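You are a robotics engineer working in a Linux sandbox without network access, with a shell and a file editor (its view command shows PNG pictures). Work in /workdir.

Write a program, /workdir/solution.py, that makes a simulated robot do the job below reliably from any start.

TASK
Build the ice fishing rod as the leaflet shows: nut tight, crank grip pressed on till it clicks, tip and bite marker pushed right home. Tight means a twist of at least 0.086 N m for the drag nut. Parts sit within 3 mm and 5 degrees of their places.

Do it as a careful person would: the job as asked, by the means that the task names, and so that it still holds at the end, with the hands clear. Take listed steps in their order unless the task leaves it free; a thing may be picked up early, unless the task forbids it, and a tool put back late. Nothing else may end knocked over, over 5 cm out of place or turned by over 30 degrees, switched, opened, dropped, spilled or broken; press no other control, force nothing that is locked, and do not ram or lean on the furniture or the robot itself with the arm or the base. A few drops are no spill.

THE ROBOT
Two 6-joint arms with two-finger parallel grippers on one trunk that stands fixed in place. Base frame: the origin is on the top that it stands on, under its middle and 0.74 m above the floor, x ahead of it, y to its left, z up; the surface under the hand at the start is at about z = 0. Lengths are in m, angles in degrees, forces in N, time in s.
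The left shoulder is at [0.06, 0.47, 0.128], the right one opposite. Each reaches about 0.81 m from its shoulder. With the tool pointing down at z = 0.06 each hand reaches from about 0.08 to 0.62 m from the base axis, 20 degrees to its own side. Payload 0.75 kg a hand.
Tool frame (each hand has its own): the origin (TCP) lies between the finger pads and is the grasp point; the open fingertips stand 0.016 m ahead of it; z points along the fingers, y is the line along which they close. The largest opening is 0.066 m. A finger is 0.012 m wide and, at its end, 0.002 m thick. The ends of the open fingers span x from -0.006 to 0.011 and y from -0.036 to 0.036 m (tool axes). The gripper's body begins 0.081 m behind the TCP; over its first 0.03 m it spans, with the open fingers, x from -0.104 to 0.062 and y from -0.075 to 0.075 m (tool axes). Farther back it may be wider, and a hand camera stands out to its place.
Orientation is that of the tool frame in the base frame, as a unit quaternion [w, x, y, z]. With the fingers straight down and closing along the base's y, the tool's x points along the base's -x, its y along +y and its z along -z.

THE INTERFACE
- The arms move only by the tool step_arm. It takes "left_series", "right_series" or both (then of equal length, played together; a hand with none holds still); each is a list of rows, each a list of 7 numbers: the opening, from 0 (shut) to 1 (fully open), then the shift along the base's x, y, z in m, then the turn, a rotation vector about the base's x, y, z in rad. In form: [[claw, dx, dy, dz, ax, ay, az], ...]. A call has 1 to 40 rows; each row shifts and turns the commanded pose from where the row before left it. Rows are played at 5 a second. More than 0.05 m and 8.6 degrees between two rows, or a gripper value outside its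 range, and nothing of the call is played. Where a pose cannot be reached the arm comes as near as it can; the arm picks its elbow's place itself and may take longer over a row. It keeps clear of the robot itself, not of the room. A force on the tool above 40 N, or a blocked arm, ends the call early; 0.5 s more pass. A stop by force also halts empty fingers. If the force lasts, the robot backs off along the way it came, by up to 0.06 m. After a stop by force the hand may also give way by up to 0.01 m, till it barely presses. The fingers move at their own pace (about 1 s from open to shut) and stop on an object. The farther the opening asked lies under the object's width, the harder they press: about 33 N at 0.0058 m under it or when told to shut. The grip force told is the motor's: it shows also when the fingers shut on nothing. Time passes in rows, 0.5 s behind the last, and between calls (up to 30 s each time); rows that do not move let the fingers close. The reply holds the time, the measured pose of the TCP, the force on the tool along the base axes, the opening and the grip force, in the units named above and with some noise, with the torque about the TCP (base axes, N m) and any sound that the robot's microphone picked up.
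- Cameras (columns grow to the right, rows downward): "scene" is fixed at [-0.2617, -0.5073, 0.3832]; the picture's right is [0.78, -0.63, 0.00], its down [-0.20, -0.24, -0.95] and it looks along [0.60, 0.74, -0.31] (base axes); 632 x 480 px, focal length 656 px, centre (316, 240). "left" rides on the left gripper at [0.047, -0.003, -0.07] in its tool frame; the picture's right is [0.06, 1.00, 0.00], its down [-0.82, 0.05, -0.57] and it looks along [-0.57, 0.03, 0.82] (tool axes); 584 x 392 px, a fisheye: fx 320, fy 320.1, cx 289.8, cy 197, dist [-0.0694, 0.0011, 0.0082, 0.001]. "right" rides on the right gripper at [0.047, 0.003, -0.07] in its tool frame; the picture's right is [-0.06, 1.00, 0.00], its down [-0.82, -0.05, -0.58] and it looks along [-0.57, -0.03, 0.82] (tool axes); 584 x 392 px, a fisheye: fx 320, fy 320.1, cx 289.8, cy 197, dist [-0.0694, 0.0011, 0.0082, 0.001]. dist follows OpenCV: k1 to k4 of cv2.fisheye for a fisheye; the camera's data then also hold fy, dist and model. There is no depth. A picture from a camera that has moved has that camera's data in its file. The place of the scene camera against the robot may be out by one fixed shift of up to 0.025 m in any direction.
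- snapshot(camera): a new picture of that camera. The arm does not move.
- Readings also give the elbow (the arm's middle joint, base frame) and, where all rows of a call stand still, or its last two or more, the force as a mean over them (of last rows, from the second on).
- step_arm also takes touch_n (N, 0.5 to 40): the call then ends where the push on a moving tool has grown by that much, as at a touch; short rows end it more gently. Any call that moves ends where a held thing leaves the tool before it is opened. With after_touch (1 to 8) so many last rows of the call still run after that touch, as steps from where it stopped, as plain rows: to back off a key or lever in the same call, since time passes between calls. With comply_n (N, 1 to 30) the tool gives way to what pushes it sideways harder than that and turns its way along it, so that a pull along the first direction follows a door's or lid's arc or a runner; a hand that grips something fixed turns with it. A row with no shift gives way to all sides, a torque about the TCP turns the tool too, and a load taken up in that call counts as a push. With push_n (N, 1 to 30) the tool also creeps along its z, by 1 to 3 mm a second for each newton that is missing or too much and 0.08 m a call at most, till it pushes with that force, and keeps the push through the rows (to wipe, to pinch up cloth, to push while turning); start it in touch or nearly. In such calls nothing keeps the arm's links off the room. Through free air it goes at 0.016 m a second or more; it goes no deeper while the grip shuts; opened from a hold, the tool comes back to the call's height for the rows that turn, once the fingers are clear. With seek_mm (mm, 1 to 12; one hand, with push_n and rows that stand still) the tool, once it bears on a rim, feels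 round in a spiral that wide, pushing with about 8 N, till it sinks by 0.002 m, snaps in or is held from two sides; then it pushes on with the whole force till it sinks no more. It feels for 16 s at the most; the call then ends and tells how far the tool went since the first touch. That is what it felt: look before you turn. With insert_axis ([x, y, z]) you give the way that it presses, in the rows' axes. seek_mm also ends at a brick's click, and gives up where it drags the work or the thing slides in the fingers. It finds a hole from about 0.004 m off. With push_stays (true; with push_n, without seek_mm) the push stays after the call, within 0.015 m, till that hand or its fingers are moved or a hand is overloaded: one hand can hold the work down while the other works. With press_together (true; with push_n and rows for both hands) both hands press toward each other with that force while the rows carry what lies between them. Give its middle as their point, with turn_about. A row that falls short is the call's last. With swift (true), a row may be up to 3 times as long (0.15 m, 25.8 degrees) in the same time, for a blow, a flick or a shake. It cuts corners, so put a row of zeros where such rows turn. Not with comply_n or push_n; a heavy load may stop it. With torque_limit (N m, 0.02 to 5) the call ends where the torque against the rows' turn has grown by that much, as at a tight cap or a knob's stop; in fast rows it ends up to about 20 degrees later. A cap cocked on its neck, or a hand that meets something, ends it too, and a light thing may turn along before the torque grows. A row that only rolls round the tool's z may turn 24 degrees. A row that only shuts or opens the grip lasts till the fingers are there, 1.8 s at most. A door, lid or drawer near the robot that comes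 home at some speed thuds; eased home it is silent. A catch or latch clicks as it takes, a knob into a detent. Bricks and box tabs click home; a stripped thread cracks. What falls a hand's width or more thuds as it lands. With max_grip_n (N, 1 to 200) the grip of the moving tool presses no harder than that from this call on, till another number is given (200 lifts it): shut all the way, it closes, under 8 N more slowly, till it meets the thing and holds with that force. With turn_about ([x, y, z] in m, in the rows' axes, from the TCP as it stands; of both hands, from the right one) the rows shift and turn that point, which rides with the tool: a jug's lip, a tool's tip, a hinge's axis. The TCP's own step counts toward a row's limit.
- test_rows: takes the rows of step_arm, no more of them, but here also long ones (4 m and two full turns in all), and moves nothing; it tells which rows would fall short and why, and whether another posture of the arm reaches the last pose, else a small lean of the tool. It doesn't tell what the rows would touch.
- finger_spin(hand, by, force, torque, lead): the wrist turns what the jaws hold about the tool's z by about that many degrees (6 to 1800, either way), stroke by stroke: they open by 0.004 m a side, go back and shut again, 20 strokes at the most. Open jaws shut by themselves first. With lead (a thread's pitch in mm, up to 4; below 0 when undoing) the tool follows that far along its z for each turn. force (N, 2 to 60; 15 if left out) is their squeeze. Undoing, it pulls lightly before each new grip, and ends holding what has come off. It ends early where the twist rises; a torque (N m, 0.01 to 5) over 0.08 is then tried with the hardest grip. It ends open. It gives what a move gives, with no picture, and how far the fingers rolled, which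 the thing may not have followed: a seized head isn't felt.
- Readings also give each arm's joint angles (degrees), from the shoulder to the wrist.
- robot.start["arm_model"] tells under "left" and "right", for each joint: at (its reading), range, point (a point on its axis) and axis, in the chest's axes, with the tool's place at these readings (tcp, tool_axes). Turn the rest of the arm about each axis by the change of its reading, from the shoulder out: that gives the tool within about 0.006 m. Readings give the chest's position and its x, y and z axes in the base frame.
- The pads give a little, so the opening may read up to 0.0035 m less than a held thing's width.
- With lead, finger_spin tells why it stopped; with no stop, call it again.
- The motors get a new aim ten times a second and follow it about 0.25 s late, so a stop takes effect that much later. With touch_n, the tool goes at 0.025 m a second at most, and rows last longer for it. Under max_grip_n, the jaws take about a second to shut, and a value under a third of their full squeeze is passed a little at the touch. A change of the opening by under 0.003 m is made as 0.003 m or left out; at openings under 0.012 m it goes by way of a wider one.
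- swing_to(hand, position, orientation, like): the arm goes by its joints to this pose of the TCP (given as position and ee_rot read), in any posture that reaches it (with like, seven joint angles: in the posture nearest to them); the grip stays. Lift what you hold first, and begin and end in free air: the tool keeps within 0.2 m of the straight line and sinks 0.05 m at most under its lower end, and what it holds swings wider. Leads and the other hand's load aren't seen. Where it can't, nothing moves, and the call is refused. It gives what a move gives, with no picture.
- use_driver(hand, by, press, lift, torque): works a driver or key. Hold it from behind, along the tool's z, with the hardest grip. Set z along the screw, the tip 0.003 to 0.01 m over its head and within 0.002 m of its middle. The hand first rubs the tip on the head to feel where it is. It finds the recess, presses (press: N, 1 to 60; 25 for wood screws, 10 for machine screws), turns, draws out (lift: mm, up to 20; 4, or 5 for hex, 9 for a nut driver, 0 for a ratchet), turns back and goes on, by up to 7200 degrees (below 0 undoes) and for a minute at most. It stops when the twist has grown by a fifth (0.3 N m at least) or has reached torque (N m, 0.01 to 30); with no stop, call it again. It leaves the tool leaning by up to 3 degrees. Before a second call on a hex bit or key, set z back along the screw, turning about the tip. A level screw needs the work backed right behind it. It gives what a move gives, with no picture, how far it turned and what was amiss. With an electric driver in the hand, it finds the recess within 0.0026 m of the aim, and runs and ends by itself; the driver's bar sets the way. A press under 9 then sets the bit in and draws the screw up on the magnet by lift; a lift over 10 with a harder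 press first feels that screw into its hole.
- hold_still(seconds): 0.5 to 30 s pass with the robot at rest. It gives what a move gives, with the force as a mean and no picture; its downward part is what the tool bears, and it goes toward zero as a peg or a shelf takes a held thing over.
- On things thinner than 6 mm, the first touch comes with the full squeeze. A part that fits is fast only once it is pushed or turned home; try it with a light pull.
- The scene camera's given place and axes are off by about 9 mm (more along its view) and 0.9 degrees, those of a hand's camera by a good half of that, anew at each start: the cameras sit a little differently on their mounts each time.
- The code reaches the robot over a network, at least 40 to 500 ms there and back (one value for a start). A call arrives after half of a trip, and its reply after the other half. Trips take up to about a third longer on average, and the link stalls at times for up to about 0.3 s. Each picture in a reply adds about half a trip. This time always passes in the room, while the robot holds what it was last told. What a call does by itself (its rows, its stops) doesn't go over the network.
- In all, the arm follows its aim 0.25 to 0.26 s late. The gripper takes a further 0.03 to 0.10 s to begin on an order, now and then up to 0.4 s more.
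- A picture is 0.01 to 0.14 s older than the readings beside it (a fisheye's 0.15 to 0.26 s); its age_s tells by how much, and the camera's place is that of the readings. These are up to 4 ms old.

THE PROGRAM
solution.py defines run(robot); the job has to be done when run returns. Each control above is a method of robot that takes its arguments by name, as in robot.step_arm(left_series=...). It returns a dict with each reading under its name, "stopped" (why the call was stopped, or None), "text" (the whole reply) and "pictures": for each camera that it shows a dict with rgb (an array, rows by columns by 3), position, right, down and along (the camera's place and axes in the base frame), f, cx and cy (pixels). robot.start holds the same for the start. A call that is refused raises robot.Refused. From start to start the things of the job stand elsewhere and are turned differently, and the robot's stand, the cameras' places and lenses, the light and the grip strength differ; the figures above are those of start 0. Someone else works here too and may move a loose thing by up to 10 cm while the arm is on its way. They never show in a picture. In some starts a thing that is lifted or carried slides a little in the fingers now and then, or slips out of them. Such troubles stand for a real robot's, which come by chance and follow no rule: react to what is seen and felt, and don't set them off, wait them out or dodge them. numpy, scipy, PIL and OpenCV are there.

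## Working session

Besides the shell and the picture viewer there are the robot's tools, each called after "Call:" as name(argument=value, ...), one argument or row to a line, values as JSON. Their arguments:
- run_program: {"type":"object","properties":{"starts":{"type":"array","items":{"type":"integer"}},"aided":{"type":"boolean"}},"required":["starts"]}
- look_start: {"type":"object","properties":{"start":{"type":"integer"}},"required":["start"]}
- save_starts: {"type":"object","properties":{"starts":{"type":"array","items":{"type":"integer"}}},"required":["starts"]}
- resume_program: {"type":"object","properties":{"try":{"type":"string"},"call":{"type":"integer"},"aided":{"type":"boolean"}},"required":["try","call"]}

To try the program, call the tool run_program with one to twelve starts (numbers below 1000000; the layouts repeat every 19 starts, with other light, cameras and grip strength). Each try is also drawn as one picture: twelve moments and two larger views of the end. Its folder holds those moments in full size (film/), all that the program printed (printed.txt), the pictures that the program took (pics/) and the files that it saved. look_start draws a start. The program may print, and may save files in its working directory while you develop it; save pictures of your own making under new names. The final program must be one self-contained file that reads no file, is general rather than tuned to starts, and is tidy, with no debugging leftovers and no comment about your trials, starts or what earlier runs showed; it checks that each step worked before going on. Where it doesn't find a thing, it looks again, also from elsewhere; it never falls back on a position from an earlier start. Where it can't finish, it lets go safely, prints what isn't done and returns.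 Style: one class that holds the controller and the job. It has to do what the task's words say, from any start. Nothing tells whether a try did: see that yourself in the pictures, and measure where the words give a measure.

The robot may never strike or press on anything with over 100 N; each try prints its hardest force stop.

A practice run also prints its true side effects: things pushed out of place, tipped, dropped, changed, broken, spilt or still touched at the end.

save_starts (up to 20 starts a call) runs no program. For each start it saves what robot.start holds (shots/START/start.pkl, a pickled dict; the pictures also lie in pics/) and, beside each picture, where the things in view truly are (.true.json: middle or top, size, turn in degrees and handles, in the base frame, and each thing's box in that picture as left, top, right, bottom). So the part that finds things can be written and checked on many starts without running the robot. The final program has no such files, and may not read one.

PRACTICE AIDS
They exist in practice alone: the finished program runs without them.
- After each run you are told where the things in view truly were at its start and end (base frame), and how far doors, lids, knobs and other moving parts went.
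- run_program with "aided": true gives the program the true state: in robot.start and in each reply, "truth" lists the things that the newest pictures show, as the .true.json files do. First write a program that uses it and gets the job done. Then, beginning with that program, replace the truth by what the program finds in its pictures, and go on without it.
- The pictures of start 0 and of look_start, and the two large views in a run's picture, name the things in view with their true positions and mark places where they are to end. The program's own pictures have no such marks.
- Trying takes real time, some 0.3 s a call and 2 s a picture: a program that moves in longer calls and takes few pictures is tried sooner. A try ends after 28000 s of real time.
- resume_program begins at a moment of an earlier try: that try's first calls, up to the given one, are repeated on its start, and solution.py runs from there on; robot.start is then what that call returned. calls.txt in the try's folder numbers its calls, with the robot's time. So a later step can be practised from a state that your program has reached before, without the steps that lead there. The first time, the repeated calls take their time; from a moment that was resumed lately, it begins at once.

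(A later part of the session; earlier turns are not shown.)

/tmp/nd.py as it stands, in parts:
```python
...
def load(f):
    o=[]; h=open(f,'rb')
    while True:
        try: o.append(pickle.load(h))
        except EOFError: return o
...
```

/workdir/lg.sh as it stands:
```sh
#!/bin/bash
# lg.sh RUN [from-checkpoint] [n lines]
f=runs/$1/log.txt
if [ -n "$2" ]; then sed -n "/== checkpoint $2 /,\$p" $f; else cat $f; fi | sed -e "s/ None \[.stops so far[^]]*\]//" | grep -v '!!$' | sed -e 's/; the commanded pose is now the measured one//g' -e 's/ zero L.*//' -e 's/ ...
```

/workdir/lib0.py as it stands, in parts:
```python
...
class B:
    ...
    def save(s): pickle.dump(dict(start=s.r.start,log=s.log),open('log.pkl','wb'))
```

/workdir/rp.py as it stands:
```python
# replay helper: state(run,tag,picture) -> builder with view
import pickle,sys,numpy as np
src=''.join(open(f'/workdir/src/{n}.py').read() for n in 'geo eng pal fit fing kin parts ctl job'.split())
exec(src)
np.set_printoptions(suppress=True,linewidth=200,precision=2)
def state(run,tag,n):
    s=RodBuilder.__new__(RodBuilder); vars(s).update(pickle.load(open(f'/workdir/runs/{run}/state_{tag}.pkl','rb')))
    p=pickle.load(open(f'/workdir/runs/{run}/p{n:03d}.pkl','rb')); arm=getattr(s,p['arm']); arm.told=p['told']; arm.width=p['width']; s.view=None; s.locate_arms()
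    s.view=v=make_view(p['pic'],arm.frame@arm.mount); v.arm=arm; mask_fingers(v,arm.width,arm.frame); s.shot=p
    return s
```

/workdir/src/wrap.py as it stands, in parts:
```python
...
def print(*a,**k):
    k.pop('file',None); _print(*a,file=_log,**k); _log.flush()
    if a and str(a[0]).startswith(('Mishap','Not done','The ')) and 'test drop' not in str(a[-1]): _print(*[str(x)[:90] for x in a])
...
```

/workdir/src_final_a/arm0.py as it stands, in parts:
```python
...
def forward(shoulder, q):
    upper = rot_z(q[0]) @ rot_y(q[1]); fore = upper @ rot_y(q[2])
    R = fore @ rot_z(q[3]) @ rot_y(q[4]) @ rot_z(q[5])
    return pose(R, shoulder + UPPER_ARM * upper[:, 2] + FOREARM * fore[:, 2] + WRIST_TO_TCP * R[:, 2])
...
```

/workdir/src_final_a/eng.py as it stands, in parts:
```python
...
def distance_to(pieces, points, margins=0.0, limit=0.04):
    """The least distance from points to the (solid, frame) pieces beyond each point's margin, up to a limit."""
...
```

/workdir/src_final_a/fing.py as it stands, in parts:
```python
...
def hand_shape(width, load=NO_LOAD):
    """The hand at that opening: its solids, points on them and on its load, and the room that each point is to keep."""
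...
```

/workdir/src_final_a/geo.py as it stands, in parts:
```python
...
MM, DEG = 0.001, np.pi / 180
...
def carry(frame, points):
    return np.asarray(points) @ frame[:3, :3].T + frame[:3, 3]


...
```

```bash
cd /workdir; for s in 155 1010 1029 1048 1067 1086 1124; do echo "--- $s"; ./lg.sh 065_start$s nut 400 150 | grep -E "crank|Mishap|lie|jaws" | awk '{print} /in hand/{n++} n==1{getline; print; exit}'; done
```

```text
--- 155
 lie [-86. -50. -9.] CHANGED [ 80. 39. -45.]
 [440] p57 track crank ok 0.86/1.00 s7 err [ 0. 5.1 -0. ]
 lie [ 67. 66. -33.] CHANGED [-71. -53. -46.]
 [443] p58 track crank ok 0.87/1.00 s0 err [-0. 5. -2.1]
 lie [-72. -52. -46.]
 [446] p59 track crank ok 0.95/1.00 s0 err [-0. 5. -1.5]
 lie [-70. -51. -51.]
 [449] p60 track crank ok 0.95/1.00 s2 err [-0.4 4.8 -0.8]
 lie [-68. -50. -53.]
 [452] p61 track crank ok 0.91/1.00 s1 err [-0.6 4.7 -0.4]
 before grip crank [ 3.6 0.6 13.9]
 [456] jaws left 0 -> 11.7 force 32.5
 [459] p62 track crank ok 0.67/0.51 s0 err [-0.5 4.8 -0.6] in hand [ 1.1 -0.2 13.7] axis [50.3 2.4 27.4]
 [463] jaws left 20 -> 19.4 force 0.2
--- 1010
 lie [87. 49. 3.] CHANGED [-73. -50. -47.]
 [391] p53 track crank ok 0.93/1.00 s0 err [ 0.6 4.2 -1.1]
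 lie [-72. -51. -48.]
 [394] p54 track crank ok 0.84/1.00 s0 err [ 0.4 4. -1.1]
 lie [-72. -51. -48.]
 [397] p55 track crank ok 0.94/1.00 s1 err [-0.2 3.9 -0.5]
 lie [-71. -51. -49.]
 [402] p56 track crank ok 0.94/1.00 s1 err [-0.4 3.8 -0.1]
 before grip crank [ 2.9 0.2 14.2]
 [408] jaws left 0 -> 11.8 force 33.3
 [411] p57 track crank ok 0.86/0.55 s9 err [-0. 3.2 0.3] in hand [ 3.6 0. 14.8] axis [50.7 0.8 26.7]
 [415] jaws left 20 -> 19.8 force 0.0
--- 1029
 lie [-85. -52. -13.] CHANGED [-72. -53. -44.]
 [423] p55 track crank ok 0.93/1.00 s17 err [ 0.3 4.4 -2.2]
 lie [-71. -53. -46.]
 [426] p56 track crank ok 0.93/1.00 s0 err [ 0.3 4.4 -1.7]
 lie [-70. -53. -48.]
 [429] p57 track crank ok 0.94/1.00 s1 err [-0.2 4.3 -0.8]
 lie [-70. -53. -48.]
 [434] p58 track crank ok 0.93/1.00 s0 err [-0.3 4.3 -0.3]
 before grip crank [ 3. 1. 13.1]
 [439] jaws left 0 -> 11.7 force 26.6
 [442] p59 track crank ok 0.85/0.48 s12 err [ 0.7 3.5 -1.5] in hand [ 4.1 0. 14.2] axis [49. 0.9 29.7]
 [446] jaws left 20 -> 19.8 force 0.3
--- 1048
 lie [87. 49. 1.] CHANGED [-85. -52. 0.]
 [427] p53 track crank ok 0.74/1.00 s0 err [ 1.6 2.7 -1.9]
 lie [-82. -57. -5.] CHANGED [-69. -57. -45.]
 [430] p54 track crank ok 0.95/1.00 s0 err [0.4 2.5 0.3]
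 lie [-68. -58. -45.]
 [433] p55 track crank ok 0.94/1.00 s0 err [-0.1 2.4 -0.2]
 lie [-68. -58. -45.]
 [436] p56 track crank ok 0.88/1.00 s0 err [-0.3 2.3 -0.3]
 lie [-68. -58. -45.]
 [441] p57 track crank ok 0.85/1.00 s1 err [-0.2 2.3 0.1]
 before grip crank [ 3.2 0.5 13.2]
 [444] jaws left 0 -> 11.5 force 33.1
 [447] p58 track crank FAIL 0.46/0.73 s0 err [-5.4 -3.8 3.7] in hand [ 3.4 0. 13.2] axis [57. 4.8 2.4]
 [451] jaws left 19 -> 19.8 force 0.7
--- 1067
 lie [-87. -48. -4.] CHANGED [-75. -49. -45.]
 [449] p58 track crank ok 0.86/1.00 s0 err [ 1.1 4.2 -2.1]
 lie [-76. -52. -41.]
 [452] p59 track crank ok 0.89/1.00 s1 err [ 1. 4.2 -1.9]
 lie [-74. -51. -44.]
 [456] p60 track crank ok 0.93/1.00 s3 err [ 0. 4.1 -0.9]
 lie [-72. -51. -48.]
 [460] p61 track crank ok 0.93/1.00 s3 err [-0.2 4.1 -0.4]
 before grip crank [ 2.8 -0.2 14.2]
 [465] jaws left 0 -> 11.7 force 32.9
 [468] p62 track crank ok 0.80/0.63 s5 err [-0.2 4. -0.5] in hand [ 1.7 -0.1 14. ] axis [-57.2 -1.4 2. ]
 [472] jaws left 20 -> 19.6 force 0.1
--- 1086
 [348] p49 track crank FAIL 0.26/1.00 s0 err [ 25.7 -19.5 4.6]
 lie [-58. -81. 3.]
 [348] p49 track crank ok 0.80/0.99 s0 err [0.1 3.7 1.2]
 [348] p49 search crank ok 0.80/0.99 s0 err [0.1 3.7 1.2]
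 lie [-58. -81. 2.]
 [351] p50 track crank ok 0.84/1.00 s0 err [-0.3 3.2 0.4]
 lie [-58. -81. 2.]
 [354] p51 track crank ok 0.89/1.00 s0 err [-0.5 2.8 -0. ]
 lie [-58. -81. 2.]
 [359] p52 track crank ok 0.85/1.00 s0 err [-0.4 2.8 0. ]
 before grip crank [ 4. -0.5 13.2]
 [365] jaws left 0 -> 11.7 force 25.3
 [368] p53 track crank ok 0.73/0.62 s0 err [ 0.1 2.1 -0.3] in hand [ 2.4 -0. 12.4] axis [57.3 0.7 -0.8]
 [372] jaws left 20 -> 19.1 force 0.1
--- 1124
 lie [-82. -56. -8.] CHANGED [-70. -55. -46.]
 [480] p62 track crank ok 0.96/1.00 s23 err [0.3 4.7 1.5]
 lie [-71. -58. -40.]
 [483] p63 track crank ok 0.92/1.00 s1 err [0.1 4.6 1. ]
 lie [-71. -58. -41.]
 [486] p64 track crank ok 0.92/1.00 s0 err [-0.2 4.5 1. ]
 lie [-70. -57. -44.]
 [491] p65 track crank ok 0.90/1.00 s2 err [-0.2 4.5 0.7]
 before grip crank [ 2.8 -0.6 15.8]
 [496] jaws left 0 -> 11.0 force 25.9
 [499] p66 track crank ok 0.74/0.66 s16 err [0.3 4.3 1. ] in hand [-3.8 0.2 18. ] axis [56.8 -7. -2.3]
 [503] jaws left 19 -> 18.7 force 0.1
```

```bash
cd /workdir && ./lg.sh 065_start1105 brass 70 190
```

```text
== checkpoint brass call 224 t 248.8
 [227] p39 track nut ok 0.83/1.00 s0 err [0.4 6.7 0.1]
 [230] p40 track nut ok 0.80/1.00 s0 err [ 0.3 6.6 -0.1]
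 [234] p41 track nut ok 0.74/1.00 s0 err [ 0.3 6.6 -0.1]
 before grip nut [ 0.5 0.1 15.5]
 [237] jaws left 0 -> 23.3 force 30.0
 [240] p42 track nut ok 0.78/0.78 s0 err [0.4 6.8 0.1] in hand [-0.5 0. 16. ] axis [ 1. -0.4 -57.3]
 [243] p43 track nut ok 0.83/0.79 s1 err [3.5 1.7 2.6] in hand [-0.7 0. 16.3] axis [ 1.1 -0.3 -57.3]
 [243] p43 track handle ok 0.78/0.42 s0 err [3.1 1.9 0.2] yaw 0.9
 [255] p44 track nut ok 0.81/0.78 s0 err [3.2 2.2 0.6] in hand [-0.8 0. 16.5] axis [ 1.2 -0.2 -57.3]
 [255] p44 track handle ok 0.85/0.42 s0 err [3.1 1.9 0.3] yaw 0.9
 feed drag nut left -0.1 at [-0.2 0.2 -7.1] [0.7, -2.5, 6.8]
 [266] jaws left 29 -> 29.2 force 0.1
 [269] p45 track handle ok 0.80/0.43 s0 err [4.2 2.7 0.3] yaw 1.6
 [269] p45 track nut ok 0.78/1.00 s0 err [3.8 2.4 0.1] on handle [-0.1 0.2 32.8] axis [-0. -0.2 57.3] TRUE z [0.033, 0.047] tilt 0
 [273] p46 track handle ok 0.92/0.71 s1 err [3.7 2.1 0.3] yaw 1.5
 [279] jaws left 0 -> 26.3 force 30.1
 [284] p47 track handle ok 0.86/0.37 s0 err [2.7 1.4 0.2] yaw 1.0
 [287] p48 track handle ok 0.80/0.44 s0 err [2.7 1.5 0.2] yaw 1.0
 [287] p48 track nut ok 0.79/1.00 s0 err [2.6 2.4 0. ] on handle [-0.2 0.3 32.8] axis [-0.1 -0.5 57.3] TRUE z [0.033, 0.047] tilt 0
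 [294] jaws right 0 -> 23.3 force 30.2
 [301] jaws right 31 -> 31.1 force 0.1
 [304] p49 track handle ok 0.81/0.45 s0 err [3.6 1.6 0.3] yaw 0.8
 [304] p49 track nut FAIL 0.10/0.91 s0 err [ 94.5 372.4 36.1] on handle [-0.2 0.3 32.8] axis [-0.1 -0.5 57.3] TRUE z [-0.003, 0.027] tilt 90
 [308] jaws right 0 -> 4.4 force 29.4
Mishap: the fingers did not close on the nut
== checkpoint r308 call 308 t 358.3
 [310] jaws right 12 -> 12.2 force 0.0
 [312] jaws left 42 -> 42.2 force 0.0
 [319] p50 track handle ok 0.84/1.00 s0 err [3.6 2.2 0. ] yaw 1.2
 [323] p51 track handle ok 0.71/0.96 s0 err [3.4 2.3 0. ] yaw 1.3
 [328] p52 track handle ok 0.75/0.65 s1 err [3.6 2.2 0.1] yaw 1.2
 [337] p55 track handle ok 0.86/0.74 s3 err [3.9 2. 0. ] yaw 1.2
 [337] p55 track crank ok 0.80/1.00 s0 err [0.2 4.6 0.4]
 [340] p56 track handle ok 0.88/0.36 s1 err [3.7 1.9 0. ] yaw 1.3
 [340] p56 track crank ok 0.89/1.00 s1 err [-0.2 4.6 0.5]
 [346] p58 track handle ok 0.90/0.96 s0 err [3.9 1.9 0. ] yaw 1.3
 [346] p58 track crank ok 0.76/0.58 s0 err [-0.2 4.6 0.9]
 [350] p59 track handle ok 0.92/0.60 s0 err [3.7 1.7 0. ] yaw 1.2
 [350] p59 track tip ok 0.90/0.82 s0 err [ 6.2 2.6 -0. ] yaw 1.1
 [350] p59 track marker ok 0.96/1.00 s0 err [ 5.7 2.5 -0. ] yaw 1.1
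 [353] p60 track tip ok 0.98/1.00 s0 err [ 6. 2.6 -0. ] yaw 1.2
 [353] p60 track marker ok 0.97/0.64 s1 err [ 5.5 2.4 -0. ] yaw 0.9
 [356] p61 track tip ok 0.97/0.64 s0 err [ 6.1 2.8 -0. ] yaw 1.1
 [356] p61 track marker ok 0.86/1.00 s0 err [ 5.6 2.5 -0. ] yaw 1.0
 [359] p62 track handle FAIL 0.40/0.10 s0 err [3.8 1.9 0. ] yaw 1.2
 [359] p62 track tip ok 0.96/1.00 s1 err [ 6.2 3.1 -0. ] yaw 1.0
 [359] p62 track marker ok 0.95/1.00 s0 err [ 5.7 2.8 -0.1] yaw 1.0
 [362] p63 track tip ok 0.93/1.00 s0 err [ 6.3 3.1 -0. ] yaw 1.1
 [362] p63 track marker ok 0.92/1.00 s0 err [ 5.9 2.8 -0.1] yaw 1.1
 [365] p64 track tip ok 0.96/0.42 s2 err [6.6 3.7 0. ] yaw 1.1
 [368] p65 track handle ok 0.89/0.28 s0 err [4.3 2.4 0. ] yaw 1.3
 [368] p65 track tip ok 0.91/0.97 s1 err [6.3 3.9 0.1] yaw 1.0
 [368] p65 track marker ok 0.86/1.00 s1 err [5.9 3.7 0. ] yaw 1.2
 [372] p66 track handle ok 0.93/0.34 s1 err [ 4.4 2.7 -0. ] yaw 1.4
 [372] p66 track crank ok 0.87/1.00 s16 err [-0.4 5.6 0.8]
 [378] p68 track handle ok 0.60/0.16 s0 err [ 4.5 2.4 -0. ] yaw 1.4
 [378] p68 track crank ok 0.81/1.00 s1 err [-0.2 5.4 0.7]
 [381] p69 track handle ok 0.97/0.53 s0 err [ 4.6 2.4 -0. ] yaw 1.4
 [381] p69 track crank ok 0.87/1.00 s6 err [-0.4 5.5 0.3]
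 [381] p69 track tip ok 0.94/0.74 s1 err [5.9 4.3 0. ] yaw 1.2
 [381] p69 track marker ok 0.95/1.00 s0 err [5.4 3.8 0. ] yaw 1.4
Mishap: not found: drag nut
== checkpoint r381 call 381 t 486.4
 [388] p70 track handle ok 0.76/0.65 s0 err [ 3. 2.5 -0. ] yaw 1.0
 [392] p71 track handle ok 0.52/0.61 s1 err [3. 2.7 0. ] yaw 0.9
 [396] p72 track handle ok 0.75/0.79 s1 err [3.4 2.6 0. ] yaw 1.0
 [399] p73 track handle ok 0.87/0.57 s0 err [3.4 2.5 0. ] yaw 1.1
 [399] p73 track crank ok 0.90/1.00 s1 err [-0.8 4.8 -0.1]
 [402] p74 track handle ok 0.87/1.00 s1 err [ 3.6 2.7 -0. ] yaw 1.2
```

```bash
cd /workdir && grep -n -B3 -A8 "left the tool" runs/065_start1105/log.txt | cut -c1-200 | head -40; sed -n 286,309p runs/065_start1105/calls.txt | tr '\n' ';'; python - <<'E'
import pickle,numpy as np
from PIL import Image, ImageDraw
np.set_printoptions(suppress=True,precision=2,linewidth=200)
f=open('runs/065_start1105/moves.pkl','rb')
while 1:
    try: m=pickle.load(f)
    except EOFError: break
    if 286<=m['n']<=308: print(m['n'],m['arm'],m['rows'],np.degrees(m['told']),m['w'],m['ok'],round(m['grip']*1000))
M=Image.new('RGB',(1168,784))
for k,n in enumerate((48,49,63,64)):
    p=pickle.load(open(f'runs/065_start1105/p{n:03d}.pkl','rb')); i=Image.fromarray(p['pic']['rgb']); ImageDraw.Draw(i).text((3,3),str(n),fill=(255,255,0)); M.paste(i,(k%2*584,k//2*392)); print(n,p['truth'].get('drag nut'))
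M.save('/tmp/a.png')
E
```

```text
33-  [27] p8 track handle ok 0.90/0.58 s1 err [5.6 1.4 0.1] yaw 1.1
34-    before grip handle [ 3.3  0.6 15.8]
35-  [29] jaws right 0 -> 22.9 force 30.5
36:  [30] step_arm !! stopped in row 4 (right hand): the held thing left the tool; the commanded pose is now the measured one ['stopped in row 4 (right hand): the held thing left the tool; the command
37:Mishap: stopped in row 4 (right hand): the held thing left the tool; the commanded pose is now the measured one
38-== checkpoint r30 call 30 t 39.5 zero L [ 0.7  0.1 -0.2  0.9  1.7  4.2] R [ 0.1  0.  -0.1  1.6 -2.3 -0.9]
39-  [32] jaws right 8 -> 8.1 force 0.1
40-  [38] p9 track handle ok 0.92/0.75 s1 err [1.7 2.5 0. ] yaw 0.2
41-  [42] p10 track handle ok 0.93/0.82 s0 err [1.8 2.  0.1] yaw 0.2
42-  [42] p10 search handle ok 0.93/0.82 s0 err [1.8 2.  0.1] yaw 0.2
43-  [45] p11 track handle ok 0.91/0.69 s0 err [2.  2.2 0.1] yaw 0.2
44-  [48] p12 track handle ok 0.89/0.59 s2 err [1.4 2.3 0.1] yaw 0.3
45-  [53] p13 track handle ok 0.91/0.55 s0 err [1.4 2.3 0.1] yaw 0.3
286 322.3 s hold_still;287 322.4 s snapshot;288 323.8 s step_arm;289 325.1 s step_arm;290 325.9 s step_arm;291 326.8 s step_arm;292 327.6 s step_arm;293 328.6 s step_arm;294 329.8 s step_arm;295 338.5 s step_arm;296 339.6 s hold_still;297 340.6 s hold_still;298 341.8 s hold_still;299 342.9 s hold_still;300 344.0 s hold_still;301 345.0 s step_arm;302 352.8 s step_arm;303 353.9 s hold_still;304 354.0 s snapshot;305 355.2 s step_arm;306 356.0 s step_arm;307 357.1 s step_arm;308 358.3 s step_arm;309 359.9 s hold_still;288 right 3 [  74.14   46.31   61.43   -1.91   74.61 -154.14] [ 1.2  3.6  6.5 -0.4  0.   0. ] True 40
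289 right 1 [  74.19   45.72   61.69   -1.87   74.37 -154.3 ] [ 4.3  15.8  -2.4  -0.15 -0.05  0.02] True 40
290 right 1 [  74.12   46.53   61.13   -2.03   75.04 -153.72] [ -5.4  -16.8   -1.3    0.3   -0.09  -0.01] True 40
291 right 1 [  74.17   46.49   60.99   -1.62   75.1  -153.8 ] [-0.9  -2.3  -8.4   0.35 -0.07 -0.05] True 40
292 right 1 [  73.98   46.49   60.78   -1.81   75.16 -153.83] [ 0.2   1.5  -8.    0.25  0.02 -0.02] True 40
293 right 1 [  73.98   46.42   60.85   -1.84   74.85 -153.81] [-0.6   0.1  -1.8   0.12 -0.08  0.  ] True 40
294 right 1 [  73.98   46.42   60.69   -1.82   75.17 -153.72] [ -3.9  -12.4    0.1    0.34  -0.14   0.  ] True 0
295 right 36 [ 73.16  47.13  58.06  -0.14  77.65 129.4 ] [ 5.7  16.3   8.6  -0.34  0.23  0.  ] True 0
301 right 1 [ 73.14  47.11  58.36  -0.09  77.58 129.52] [ 3.8   8.7   3.3  -0.06  0.    0.01] True 31
302 right 36 [  74.11   47.79   60.01   -1.76   75.55 -152.33] [ 4.5  20.5  -1.8  -0.34  0.16 -0.06] True 31
305 right 2 [  74.03   46.71   60.31   -1.82   75.25 -153.88] [ 4.1  13.9  -2.7   0.16 -0.15  0.02] True 31
306 right 1 [  73.99   46.4    60.92   -1.47   75.24 -154.38] [ 5.5  20.2  -0.4  -0.39  0.    0.  ] True 31
307 right 1 [  74.03   46.42   60.99   -1.56   75.08 -154.31] [ 0.8   3.3  -1.7   0.25 -0.11  0.01] True 31
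308 right 1 [  73.95   46.39   61.04   -1.29   75.28 -154.36] [-1.1  -3.4   0.3  -0.11  0.16 -0.03] True 0
48 {'name': 'drag nut', 'centre': [0.195, 0.016, 0.04], 'size': [0.025, 0.025, 0.014], 'yaw': 66.0, 'tilt': 0, 'foot_top_z': [0.033, 0.047]}
49 {'name': 'drag nut', 'centre': [0.103, -0.354, 0.012], 'size': [0.025, 0.025, 0.014], 'yaw': 64.0, 'tilt': 90, 'foot_top_z': [-0.003, 0.027]}
63 {'name': 'drag nut', 'centre': [0.103, -0.354, 0.012], 'size': [0.025, 0.025, 0.014], 'yaw': 64.0, 'tilt': 90, 'foot_top_z': [-0.003, 0.027]}
64 {'name': 'drag nut', 'centre': [0.103, -0.354, 0.012], 'size': [0.025, 0.025, 0.014], 'yaw': 64.0, 'tilt': 90, 'foot_top_z': [-0.003, 0.027]}
```

View /tmp/a.png

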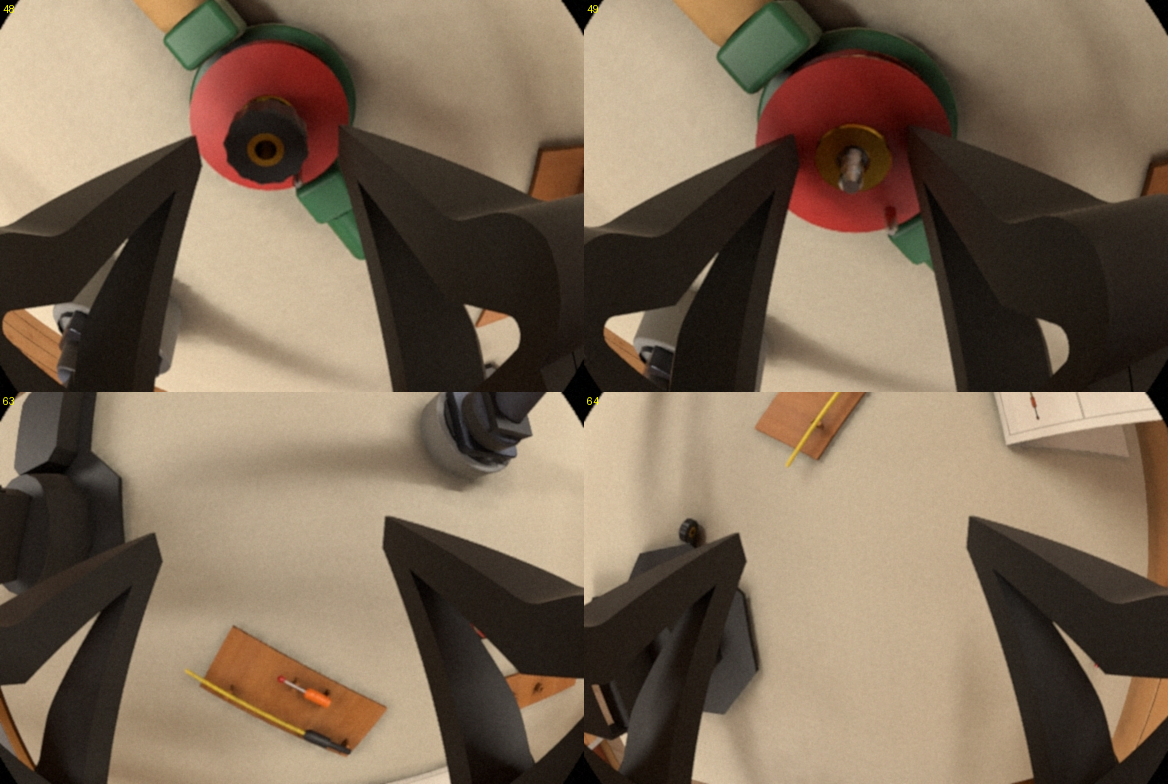

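```bash
cd /workdir && cat > strk.py <<'E'
import sys,glob; sys.path.insert(0,'/workdir')
from rp import *
sh=np.array([0.06,-0.47,0.128])
def moves(d):
    f=open(d+'/moves.pkl','rb'); o=[]
    while 1:
        try: o.append(pickle.load(f))
        except EOFError: return o
if __name__=='__main__':
    for m in moves('runs/065_start1105'):
        if 280<=m['n']<=308 and m['arm']=='right':
            F=forward(sh,m['told']); A=forward(sh,m['told']+m['lead']); print(m['n'],m['rows'],F[:3,3]/MM,F[:3,2]/DEG,'aim',A[:3,3]/MM,A[:2,2]/DEG,'lead',m['lead']/DEG)
    R=[]
    for d in sorted(glob.glob('runs/05[2-9]_*')+glob.glob('runs/06[1459]_*')):
        try: M=moves(d)
        except FileNotFoundError: continue
        S=[m for m in M if m['arm']=='right' and m['grip']==0 and not m['holds'] and m['rows']>30]
        if not S: continue
        D=np.array([np.r_[(forward(sh,m['told'])-forward(sh,m['before']))[:3,3]/MM,np.linalg.norm((forward(sh,m['told'])-forward(sh,m['before']))[:3,2])/DEG] for m in S])
        R.append((D[0,2],d[5:],D[0],D[1:4,2]))
    R.sort(key=lambda r:-r[0]); print(len(R),np.percentile([r[0] for r in R],[0,10,50,75,90,95]))
    for r in R[:12]: print(*r[1:])
E
python strk.py
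```

```text
282 23 [200.    6.2  88.2] [ -0.06  -5.79 -57.  ] aim [200.08   8.35  91.17] [ 0.57 -4.03] lead [ 0.11 -1.14  1.3  -0.13 -2.03 -0.85]
285 2 [203.5   8.1  68.1] [  1.11  -3.02 -57.21] aim [205.34   8.    75.69] [ 1.39 -1.85] lead [-0.22 -1.21  0.58  0.04 -0.58 -0.21]
288 3 [202.5   8.   48.4] [  1.13  -2.76 -57.22] aim [199.84   6.86  38.83] [ 0.55 -3.98] lead [ 0.17  1.23 -0.22  0.24  0.33 -0.13]
289 1 [202.    8.5  52.3] [  1.25  -2.2  -57.24] aim [200.77  10.14  60.86] [ 1.36 -1.39] lead [ 0.14 -0.85 -0.23  0.13  0.28  0.03]
290 1 [203.    7.6  48.1] [  1.15  -3.12 -57.2 ] aim [203.81   7.36  42.57] [ 0.53 -3.78] lead [-0.26  0.94 -0.54  0.42  0.4  -0.19]
291 1 [201.4   8.6  49.1] [  0.8   -2.9  -57.22] aim [200.6   11.52  62.15] [ 1.32 -1.58] lead [ 0.23 -1.29 -0.35 -0.13  0.23  0.07]
292 1 [203.8   8.8  50.1] [  1.01  -2.81 -57.22] aim [205.61  10.15  62.35] [ 1.31 -1.56] lead [-0.18 -1.31 -0.16  0.06  0.17  0.1 ]
293 1 [204.1   9.6  50.4] [  1.13  -2.51 -57.23] aim [203.8   8.8  50.1] [ 1.01 -2.81] lead [-0.    0.08 -0.07  0.03  0.31 -0.02]
294 1 [204.    9.3  51.2] [  1.07  -2.66 -57.22] aim [203.8   8.8  50.1] [ 1.01 -2.81] lead [ 0.    0.07  0.09  0.01 -0.01 -0.1 ]
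295 36 [206.4  12.1  58.1] [ -0.69  -2.75 -57.23] aim [203.8   8.8  50.1] [ 1.01 -2.81] lead [ 0.82 -0.63  2.72 -1.67 -2.48  1.4 ]
301 1 [206.1  10.9  56.7] [ -0.8   -2.95 -57.21] aim [203.8   8.8  50.1] [ 1.01 -2.81] lead [ 0.84 -0.62  2.41 -1.72 -2.42  1.28]
302 36 [202.8   9.8  42.5] [  0.72  -3.68 -57.17] aim [203.8   8.8  50.1] [ 1.01 -2.81] lead [-0.12 -1.3   0.76 -0.05 -0.38 -0.49]
305 2 [203.9  10.6  50.5] [  1.07  -2.66 -57.22] aim [204.42   8.34  58.88] [ 1.2  -1.86] lead [-0.16 -1.51  0.98  0.09 -0.27 -0.22]
306 1 [202.4   8.3  50.2] [  0.66  -2.84 -57.22] aim [200.31   8.91  58.39] [ 1.19 -1.97] lead [ 0.35 -1.22  0.49 -0.27 -0.25  0.37]
307 1 [202.4   8.5  49.7] [  0.76  -2.8  -57.22] aim [202.4   8.3  50.2] [ 0.66 -2.84] lead [-0.04 -0.02 -0.07  0.09  0.16 -0.07]
308 1 [201.9   7.7  49.7] [  0.45  -2.94 -57.22] aim [202.4   8.3  50.2] [ 0.66 -2.84] lead [ 0.03  0.01 -0.11 -0.18 -0.04 -0.02]
51 [-2.5 -1.3 -0.9 -0.6 -0.3 -0.2]
065_start1105 [2.4  2.8  6.9  1.76] []
056_start86 [ 0.5   0.5  -0.1   2.01] [-0.3 -0.4 -0.1]
054_start76 [ 0.6   0.6  -0.1   2.61] [-0.4  0.1  0. ]
054_start81 [ 2.5   0.5  -0.3   2.08] [-0.6 -0.2 -0.9]
061_start98 [ 0.    1.   -0.3   2.64] [-0.8 -0.8 -0.9]
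056_start87 [ 0.8   0.3  -0.3   2.62] [-0.8 -1.2 -0.7]
065_start1029 [-1.    0.1  -0.4   2.07] [-1.1 -0.6 -1.1]
059_start90 [-0.6   0.9  -0.4   2.46] [-1.  -0.8 -0.7]
052_start68 [ 0.1   0.6  -0.4   2.44] [-0.4 -0.6 -0.4]
054_start62 [ 0.9   0.5  -0.4   2.41] [-0.5 -0.3 -0.4]
054_start82 [ 1.6   0.   -0.5   2.39] [ 0.1  0.1 -0. ]
059_start92 [ 2.5   0.2  -0.6   2.63] [-0.6 -1.  -0.4]
```

```bash
cd /workdir && cat > strk2.py <<'E'
from strk import *
shl=np.array([0.06,0.47,0.128]); R=[]
for d in sorted(glob.glob('runs/04[5-9]_*')+glob.glob('runs/05[2-9]_*')+glob.glob('runs/06[145-9]_*')+glob.glob('runs/07*_*')):
    try: M=moves(d)
    except FileNotFoundError: continue
    I=[i for i,m in enumerate(M) if m['arm']=='right' and m['grip']==0 and not m['holds'] and m['rows']>30]
    if not I: continue
    i=I[0]; m=M[i]; L=[x for x in M[:i] if x['arm']=='left']
    if not L: continue
    FL=forward(shl,L[-1]['told']); prev=[x for x in M[:i] if x['arm']=='right'][-1]
    hs=hand_shape(0.024); pcs=[(p,FL) for p in hand_shape(0.026).solids]
    gaps=[distance_to(pcs,carry(forward(sh,np.r_[m['before'][:5],a*DEG]),hs.points),0,0.1) for a in range(-155,156,10)]
    back=[x for x in M[i:] if x['arm']=='right' and x['rows']>30 and abs(x['grip']-0.031)<1e-4]
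    dz=[(forward(sh,x['told'])-forward(sh,x['before']))[2,3]/MM for x in back]
    F=forward(sh,m['before'])
    R.append((np.abs(m['lead']-prev['lead'])[:5].max()/DEG,d[5:],f'gap {min(gaps)/MM:.0f} at {np.argmin(gaps)*10-155} leanL {np.arccos(-FL[2,2])/DEG:.0f} xL {FL[:3,0]} pos {F[:2,3]} back dz {np.min(dz):.1f} {np.max(dz):.1f}'))
R.sort(key=lambda r:-r[0])
for r in R[:14]+R[-8:]: print(round(r[0],2),*r[1:])
E
python strk2.py; ls runs/065_start1105/film
```

```text
3.47 048_start63 gap 23 at -35 leanL 27 xL [-0.13 -0.88  0.45] pos [0.31 0.01] back dz -9.1 -5.6
3.35 056_start87 gap 37 at -5 leanL 41 xL [ 0.06 -0.76  0.65] pos [0.17 0.04] back dz -9.8 -8.2
3.16 054_start82 gap 26 at -35 leanL 27 xL [-0.09 -0.89  0.45] pos [0.31 0.01] back dz -9.9 -6.7
2.98 048_start57 gap 25 at -15 leanL 30 xL [ 0.07 -0.87  0.5 ] pos [ 0.23 -0.  ] back dz -9.0 -7.0
2.96 064_start22 gap 33 at -25 leanL 40 xL [-0.08 -0.77  0.64] pos [0.2  0.01] back dz -8.3 -6.1
2.95 059_start92 gap 34 at -5 leanL 40 xL [-0.   -0.77  0.64] pos [0.23 0.  ] back dz -9.4 -4.4
2.95 052_start107 gap 25 at -35 leanL 44 xL [ 0.07 -0.72  0.69] pos [0.2 0. ] back dz -8.4 -6.1
2.93 054_start62 gap 40 at -35 leanL 39 xL [-0.01 -0.78  0.63] pos [0.26 0.01] back dz -8.2 -4.3
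2.89 054_start80 gap 28 at -25 leanL 42 xL [ 0.03 -0.74  0.67] pos [0.16 0.05] back dz -6.8 -4.8
2.87 061_start98 gap 31 at 5 leanL 40 xL [-0.08 -0.76  0.65] pos [ 0.19 -0.01] back dz -7.4 -6.5
2.85 054_start74 gap 38 at -5 leanL 39 xL [-0.05 -0.77  0.63] pos [0.22 0.  ] back dz -8.1 -5.0
2.84 054_start76 gap 44 at -5 leanL 39 xL [-0.01 -0.77  0.63] pos [0.23 0.01] back dz -8.6 -6.4
2.82 048_start54 gap 36 at -25 leanL 40 xL [-0.09 -0.76  0.64] pos [ 0.22 -0.  ] back dz -8.0 -3.5
2.8 059_start89 gap 33 at -5 leanL 39 xL [ 0.04 -0.77  0.63] pos [0.19 0.  ] back dz -7.9 -4.7
1.94 065_start1086 gap 30 at -25 leanL 40 xL [-0.06 -0.77  0.64] pos [ 0.2  -0.01] back dz -7.5 -6.1
1.84 065_start1029 gap 32 at -25 leanL 40 xL [-0.05 -0.77  0.64] pos [ 0.2  -0.01] back dz -6.9 -5.7
1.76 052_start122 gap 33 at -25 leanL 39 xL [-0.06 -0.77  0.63] pos [0.2 0. ] back dz -9.1 -6.1
1.73 052_start66 gap 30 at -35 leanL 41 xL [ 0.02 -0.75  0.66] pos [0.23 0.03] back dz -8.7 -5.7
1.71 059_start88 gap 24 at -35 leanL 43 xL [ 0.07 -0.72  0.69] pos [0.2 0. ] back dz -8.5 -6.1
1.66 056_start84 gap 36 at 5 leanL 40 xL [-0.09 -0.77  0.64] pos [0.19 0.  ] back dz -9.0 -5.6
1.5 052_start69 gap 25 at -35 leanL 43 xL [ 0.08 -0.72  0.68] pos [0.21 0.  ] back dz -8.4 -5.6
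1.42 065_start1067 gap 33 at -25 leanL 40 xL [-0.06 -0.77  0.64] pos [0.2  0.01] back dz -7.8 -5.6
00_0s.png
01_34s.png
02_78s.png
03_113s.png
04_178s.png
05_249s.png
06_380s.png
07_523s.png
08_652s.png
09_761s.png
10_947s.png
11_1070s.png
```

```bash
cd /workdir && cat > strk3.py <<'E'
from strk import *
import os
for d in sorted(glob.glob('runs/054_*')+glob.glob('runs/052_*')+glob.glob('runs/065_*')):
    M=moves(d)
    I=[i for i,m in enumerate(M) if m['arm']=='right' and m['grip']==0 and not m['holds'] and m['rows']>30]
    if len(I)<2 or not os.path.exists(d+'/state_nut.pkl'): continue
    e=pickle.load(open(d+'/state_nut.pkl','rb'))['errors'][12:18]
    out=[]
    for i in I[:3]:
        m=M[i]; A,B=forward(sh,m['before']),forward(sh,m['told']); out.append((B-A)[:2,2]/DEG)
    T=forward(sh,m['before']+e)
    print(d[5:].ljust(14),*out,'told z',A[:2,2]/DEG,'true-told',(T-A)[:2,2]/DEG)
E
python strk3.py; python - <<'E'
import pickle,glob,numpy as np
np.set_printoptions(suppress=True,precision=4,linewidth=200)
s=pickle.load(open(sorted(glob.glob('/workdir/shots/*/start.pkl'))[0],'rb')); m=s['arm_model']['right']
for k,v in m.items(): print(k,np.array(v).tolist())
print(s['right_joint angles'],s['right_position'],s['right_ee_rot'])
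E
```

```text
052_start107   [-2.08 -1.46] [-2.42 -1.42] [-2.27 -1.04] told z [1.2  0.95] true-told [-1.15 -0.75]
052_start122   [-1.92 -0.69] [-1.82 -0.79] [-2.08 -1.1 ] told z [-0.39  0.83] true-told [ 0.19 -0.61]
052_start59    [-1.58 -0.98] [-1.73 -0.67] [-1.9  -1.18] told z [0.68 1.56] true-told [-0.96 -1.43]
052_start65    [-1.97 -0.89] [-2.13 -1.1 ] [-2.38 -1.03] told z [-0.04  0.36] true-told [-0.09 -0.71]
052_start66    [-1.82 -0.54] [-1.88 -0.94] [-2.13 -0.98] told z [-0.83  1.51] true-told [ 0.75 -2.04]
052_start67    [-2.29 -1.23] [-2.34 -1.31] [-2.59 -1.05] told z [-2.23  2.04] true-told [ 2.86 -1.49]
052_start68    [-2.22 -1.01] [-1.96 -1.09] [-2.17 -1.12] told z [-1.7  -0.08] true-told [1.31 0.13]
052_start69    [-1.61 -0.53] [-2.13 -1.05] [-1.82 -0.95] told z [0.75 1.11] true-told [-1.   -0.93]
052_start70    [-1.79 -1.28] [-1.85 -1.28] [-1.79 -1.07] told z [ 1.77 -0.37] true-told [-1.75  0.78]
052_start71    [-1.91 -1.04] [-1.83 -0.73] [-2.03 -1.29] told z [ 1.6  -2.68] true-told [-1.59  2.82]
052_start72    [-1.93 -0.9 ] [-2.01 -1.19] [-2.05 -0.93] told z [-1.72 -0.35] true-told [1.5  0.29]
054_start62    [-2.24 -0.88] [-2.34 -0.81] [-2.17 -0.67] told z [-3.35  0.48] true-told [ 2.93 -0.4 ]
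054_start70    [-1.93 -1.07] [-1.63 -0.93] [-2.   -1.52] told z [ 1.8  -0.73] true-told [-1.81  0.73]
054_start73    [-2.09 -0.65] [-1.84 -0.66] [-2.39 -1.19] told z [-1.77 -0.2 ] true-told [1.87 0.41]
054_start74    [-2.31 -1.15] [-1.98 -0.91] [-2.09 -1.11] told z [-0.35  0.22] true-told [0.15 0.  ]
054_start75    [-2.2  -0.87] [-2.14 -0.77] [-2.16 -1.02] told z [0.3  0.75] true-told [ 0.1  -0.22]
054_start76    [-2.42 -0.97] [-2.34 -0.7 ] [-2.23 -0.7 ] told z [-2.83  1.61] true-told [ 3.01 -1.71]
054_start77    [-1.79 -0.89] [-2.24 -1.42] [-2.02 -1.12] told z [-1.62  0.32] true-told [ 1.15 -0.27]
054_start78    [-2.3  -1.01] [-2.14 -0.81] [-2.2  -0.95] told z [0.88 1.4 ] true-told [-0.91 -1.33]
054_start79    [-2.23 -0.95] [-2.21 -1.25] [-2.34 -1.4 ] told z [ 1.27 -2.57] true-told [-0.87  2.95]
054_start80    [-1.98 -1.53] [-2.37 -1.8 ] [-2.33 -1.69] told z [1.61 0.63] true-told [-1.41 -0.54]
054_start81    [-1.95 -0.69] [-2.42 -0.72] [-1.96 -0.71] told z [-2.42  0.53] true-told [ 2.46 -0.48]
054_start82    [-2.26 -0.78] [-2.11 -0.52] [-2.17 -0.58] told z [-3.53  1.99] true-told [ 3.46 -1.85]
065_start1010  [-1.93 -1.16] [-2.1  -0.91] [-2.12 -1.01] told z [ 1.27 -2.82] true-told [-1.07  2.85]
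065_start1029  [-1.91 -0.81] [-2.04 -1.07] [-2.1 -0.9] told z [ 1.03 -2.81] true-told [-0.91  2.83]
065_start1048  [-2.2  -0.95] [-1.71 -0.96] [-1.79 -1.07] told z [ 1.29 -2.56] true-told [-1.03  2.87]
065_start1067  [-1.56 -0.4 ] [-1.74 -1.01] [-1.9  -1.11] told z [ 0.85 -2.76] true-told [-0.97  2.93]
065_start1086  [-2.17 -0.75] [-2.37 -0.91] [-2.15 -1.11] told z [ 1.41 -2.25] true-told [-1.02  2.73]
065_start1124  [-2.21 -1.24] [-1.73 -1.47] [-1.95 -1.1 ] told z [ 0.99 -3.32] true-told [-0.97  3.1 ]
065_start155   [-2.41 -1.04] [-2.33 -1.3 ] [-2.31 -0.89] told z [ 0.6  -2.74] true-told [-0.83  2.89]
at [53.22, 23.98, 0.0, 58.73, 0.15, 98.11, 53.14]
range [[-175.0, 175.0], [-104.0, 70.0], [0.0, 0.0], [2.0, 178.0], [-175.0, 175.0], [-105.0, 126.0], [-175.0, 175.0]]
point [[0.06, -0.47, -0.048], [0.06, -0.47, 0.0], [0.06, -0.47, 0.0], [0.1656, -0.3288, 0.2499], [0.2844, -0.1699, 0.2753], [0.3438, -0.0905, 0.288], [0.3427, -0.0915, 0.1833]]
axis [[0.0, 0.0, 1.0], [-0.8009, 0.5988, 0.0], [0.0, 0.0, 0.0], [-0.8009, 0.5988, 0.0], [0.594, 0.7944, 0.1269], [-0.8011, 0.5985, 0.0026], [-0.0107, -0.0099, -0.9999]]
slides [False, False, False, False, False, False, False]
tcp [0.3417, -0.0924, 0.0883]
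tool_axes [[-1.0, -0.0008, 0.0099], [-0.0009, 1.0, -0.0099], [-0.0099, -0.0099, -0.9999]]
[53.2, 24.0, 0.0, 58.7, 0.1, 98.1, 53.1] [0.3417, -0.0926, 0.2165] [-0.005, 0.0, 1.0, -0.005]
```

```bash
cd /workdir && cat > pk.py <<'E'
import pickle,sys
from PIL import Image, ImageDraw
a=sys.argv[1:]; cols=3 if len(a)>4 else 2
M=Image.new('RGB',(584*cols,392*((len(a)+cols-1)//cols)))
for k,x in enumerate(a):
    r,s,n=x.split(':'); p=pickle.load(open(f'runs/{r}_start{s}/p{int(n):03d}.pkl','rb')); i=Image.fromarray(p['pic']['rgb']); ImageDraw.Draw(i).text((3,3),x,fill=(255,255,0)); M.paste(i,(k%cols*584,k//cols*392))
    t=p['truth'].get('parts board'); print(x,t and (t['centre'],t['yaw']))
M.save('/tmp/a.png')
E
python pk.py 065:1048:57 065:1048:58 065:1124:65 065:1124:66
```

```text
065:1048:57 ([0.32, 0.151, 0.012], -90.0)
065:1048:58 ([0.349, 0.144, 0.012], -111.0)
065:1124:65 ([0.32, 0.151, 0.012], -90.0)
065:1124:66 ([0.325, 0.151, 0.012], -93.0)
```

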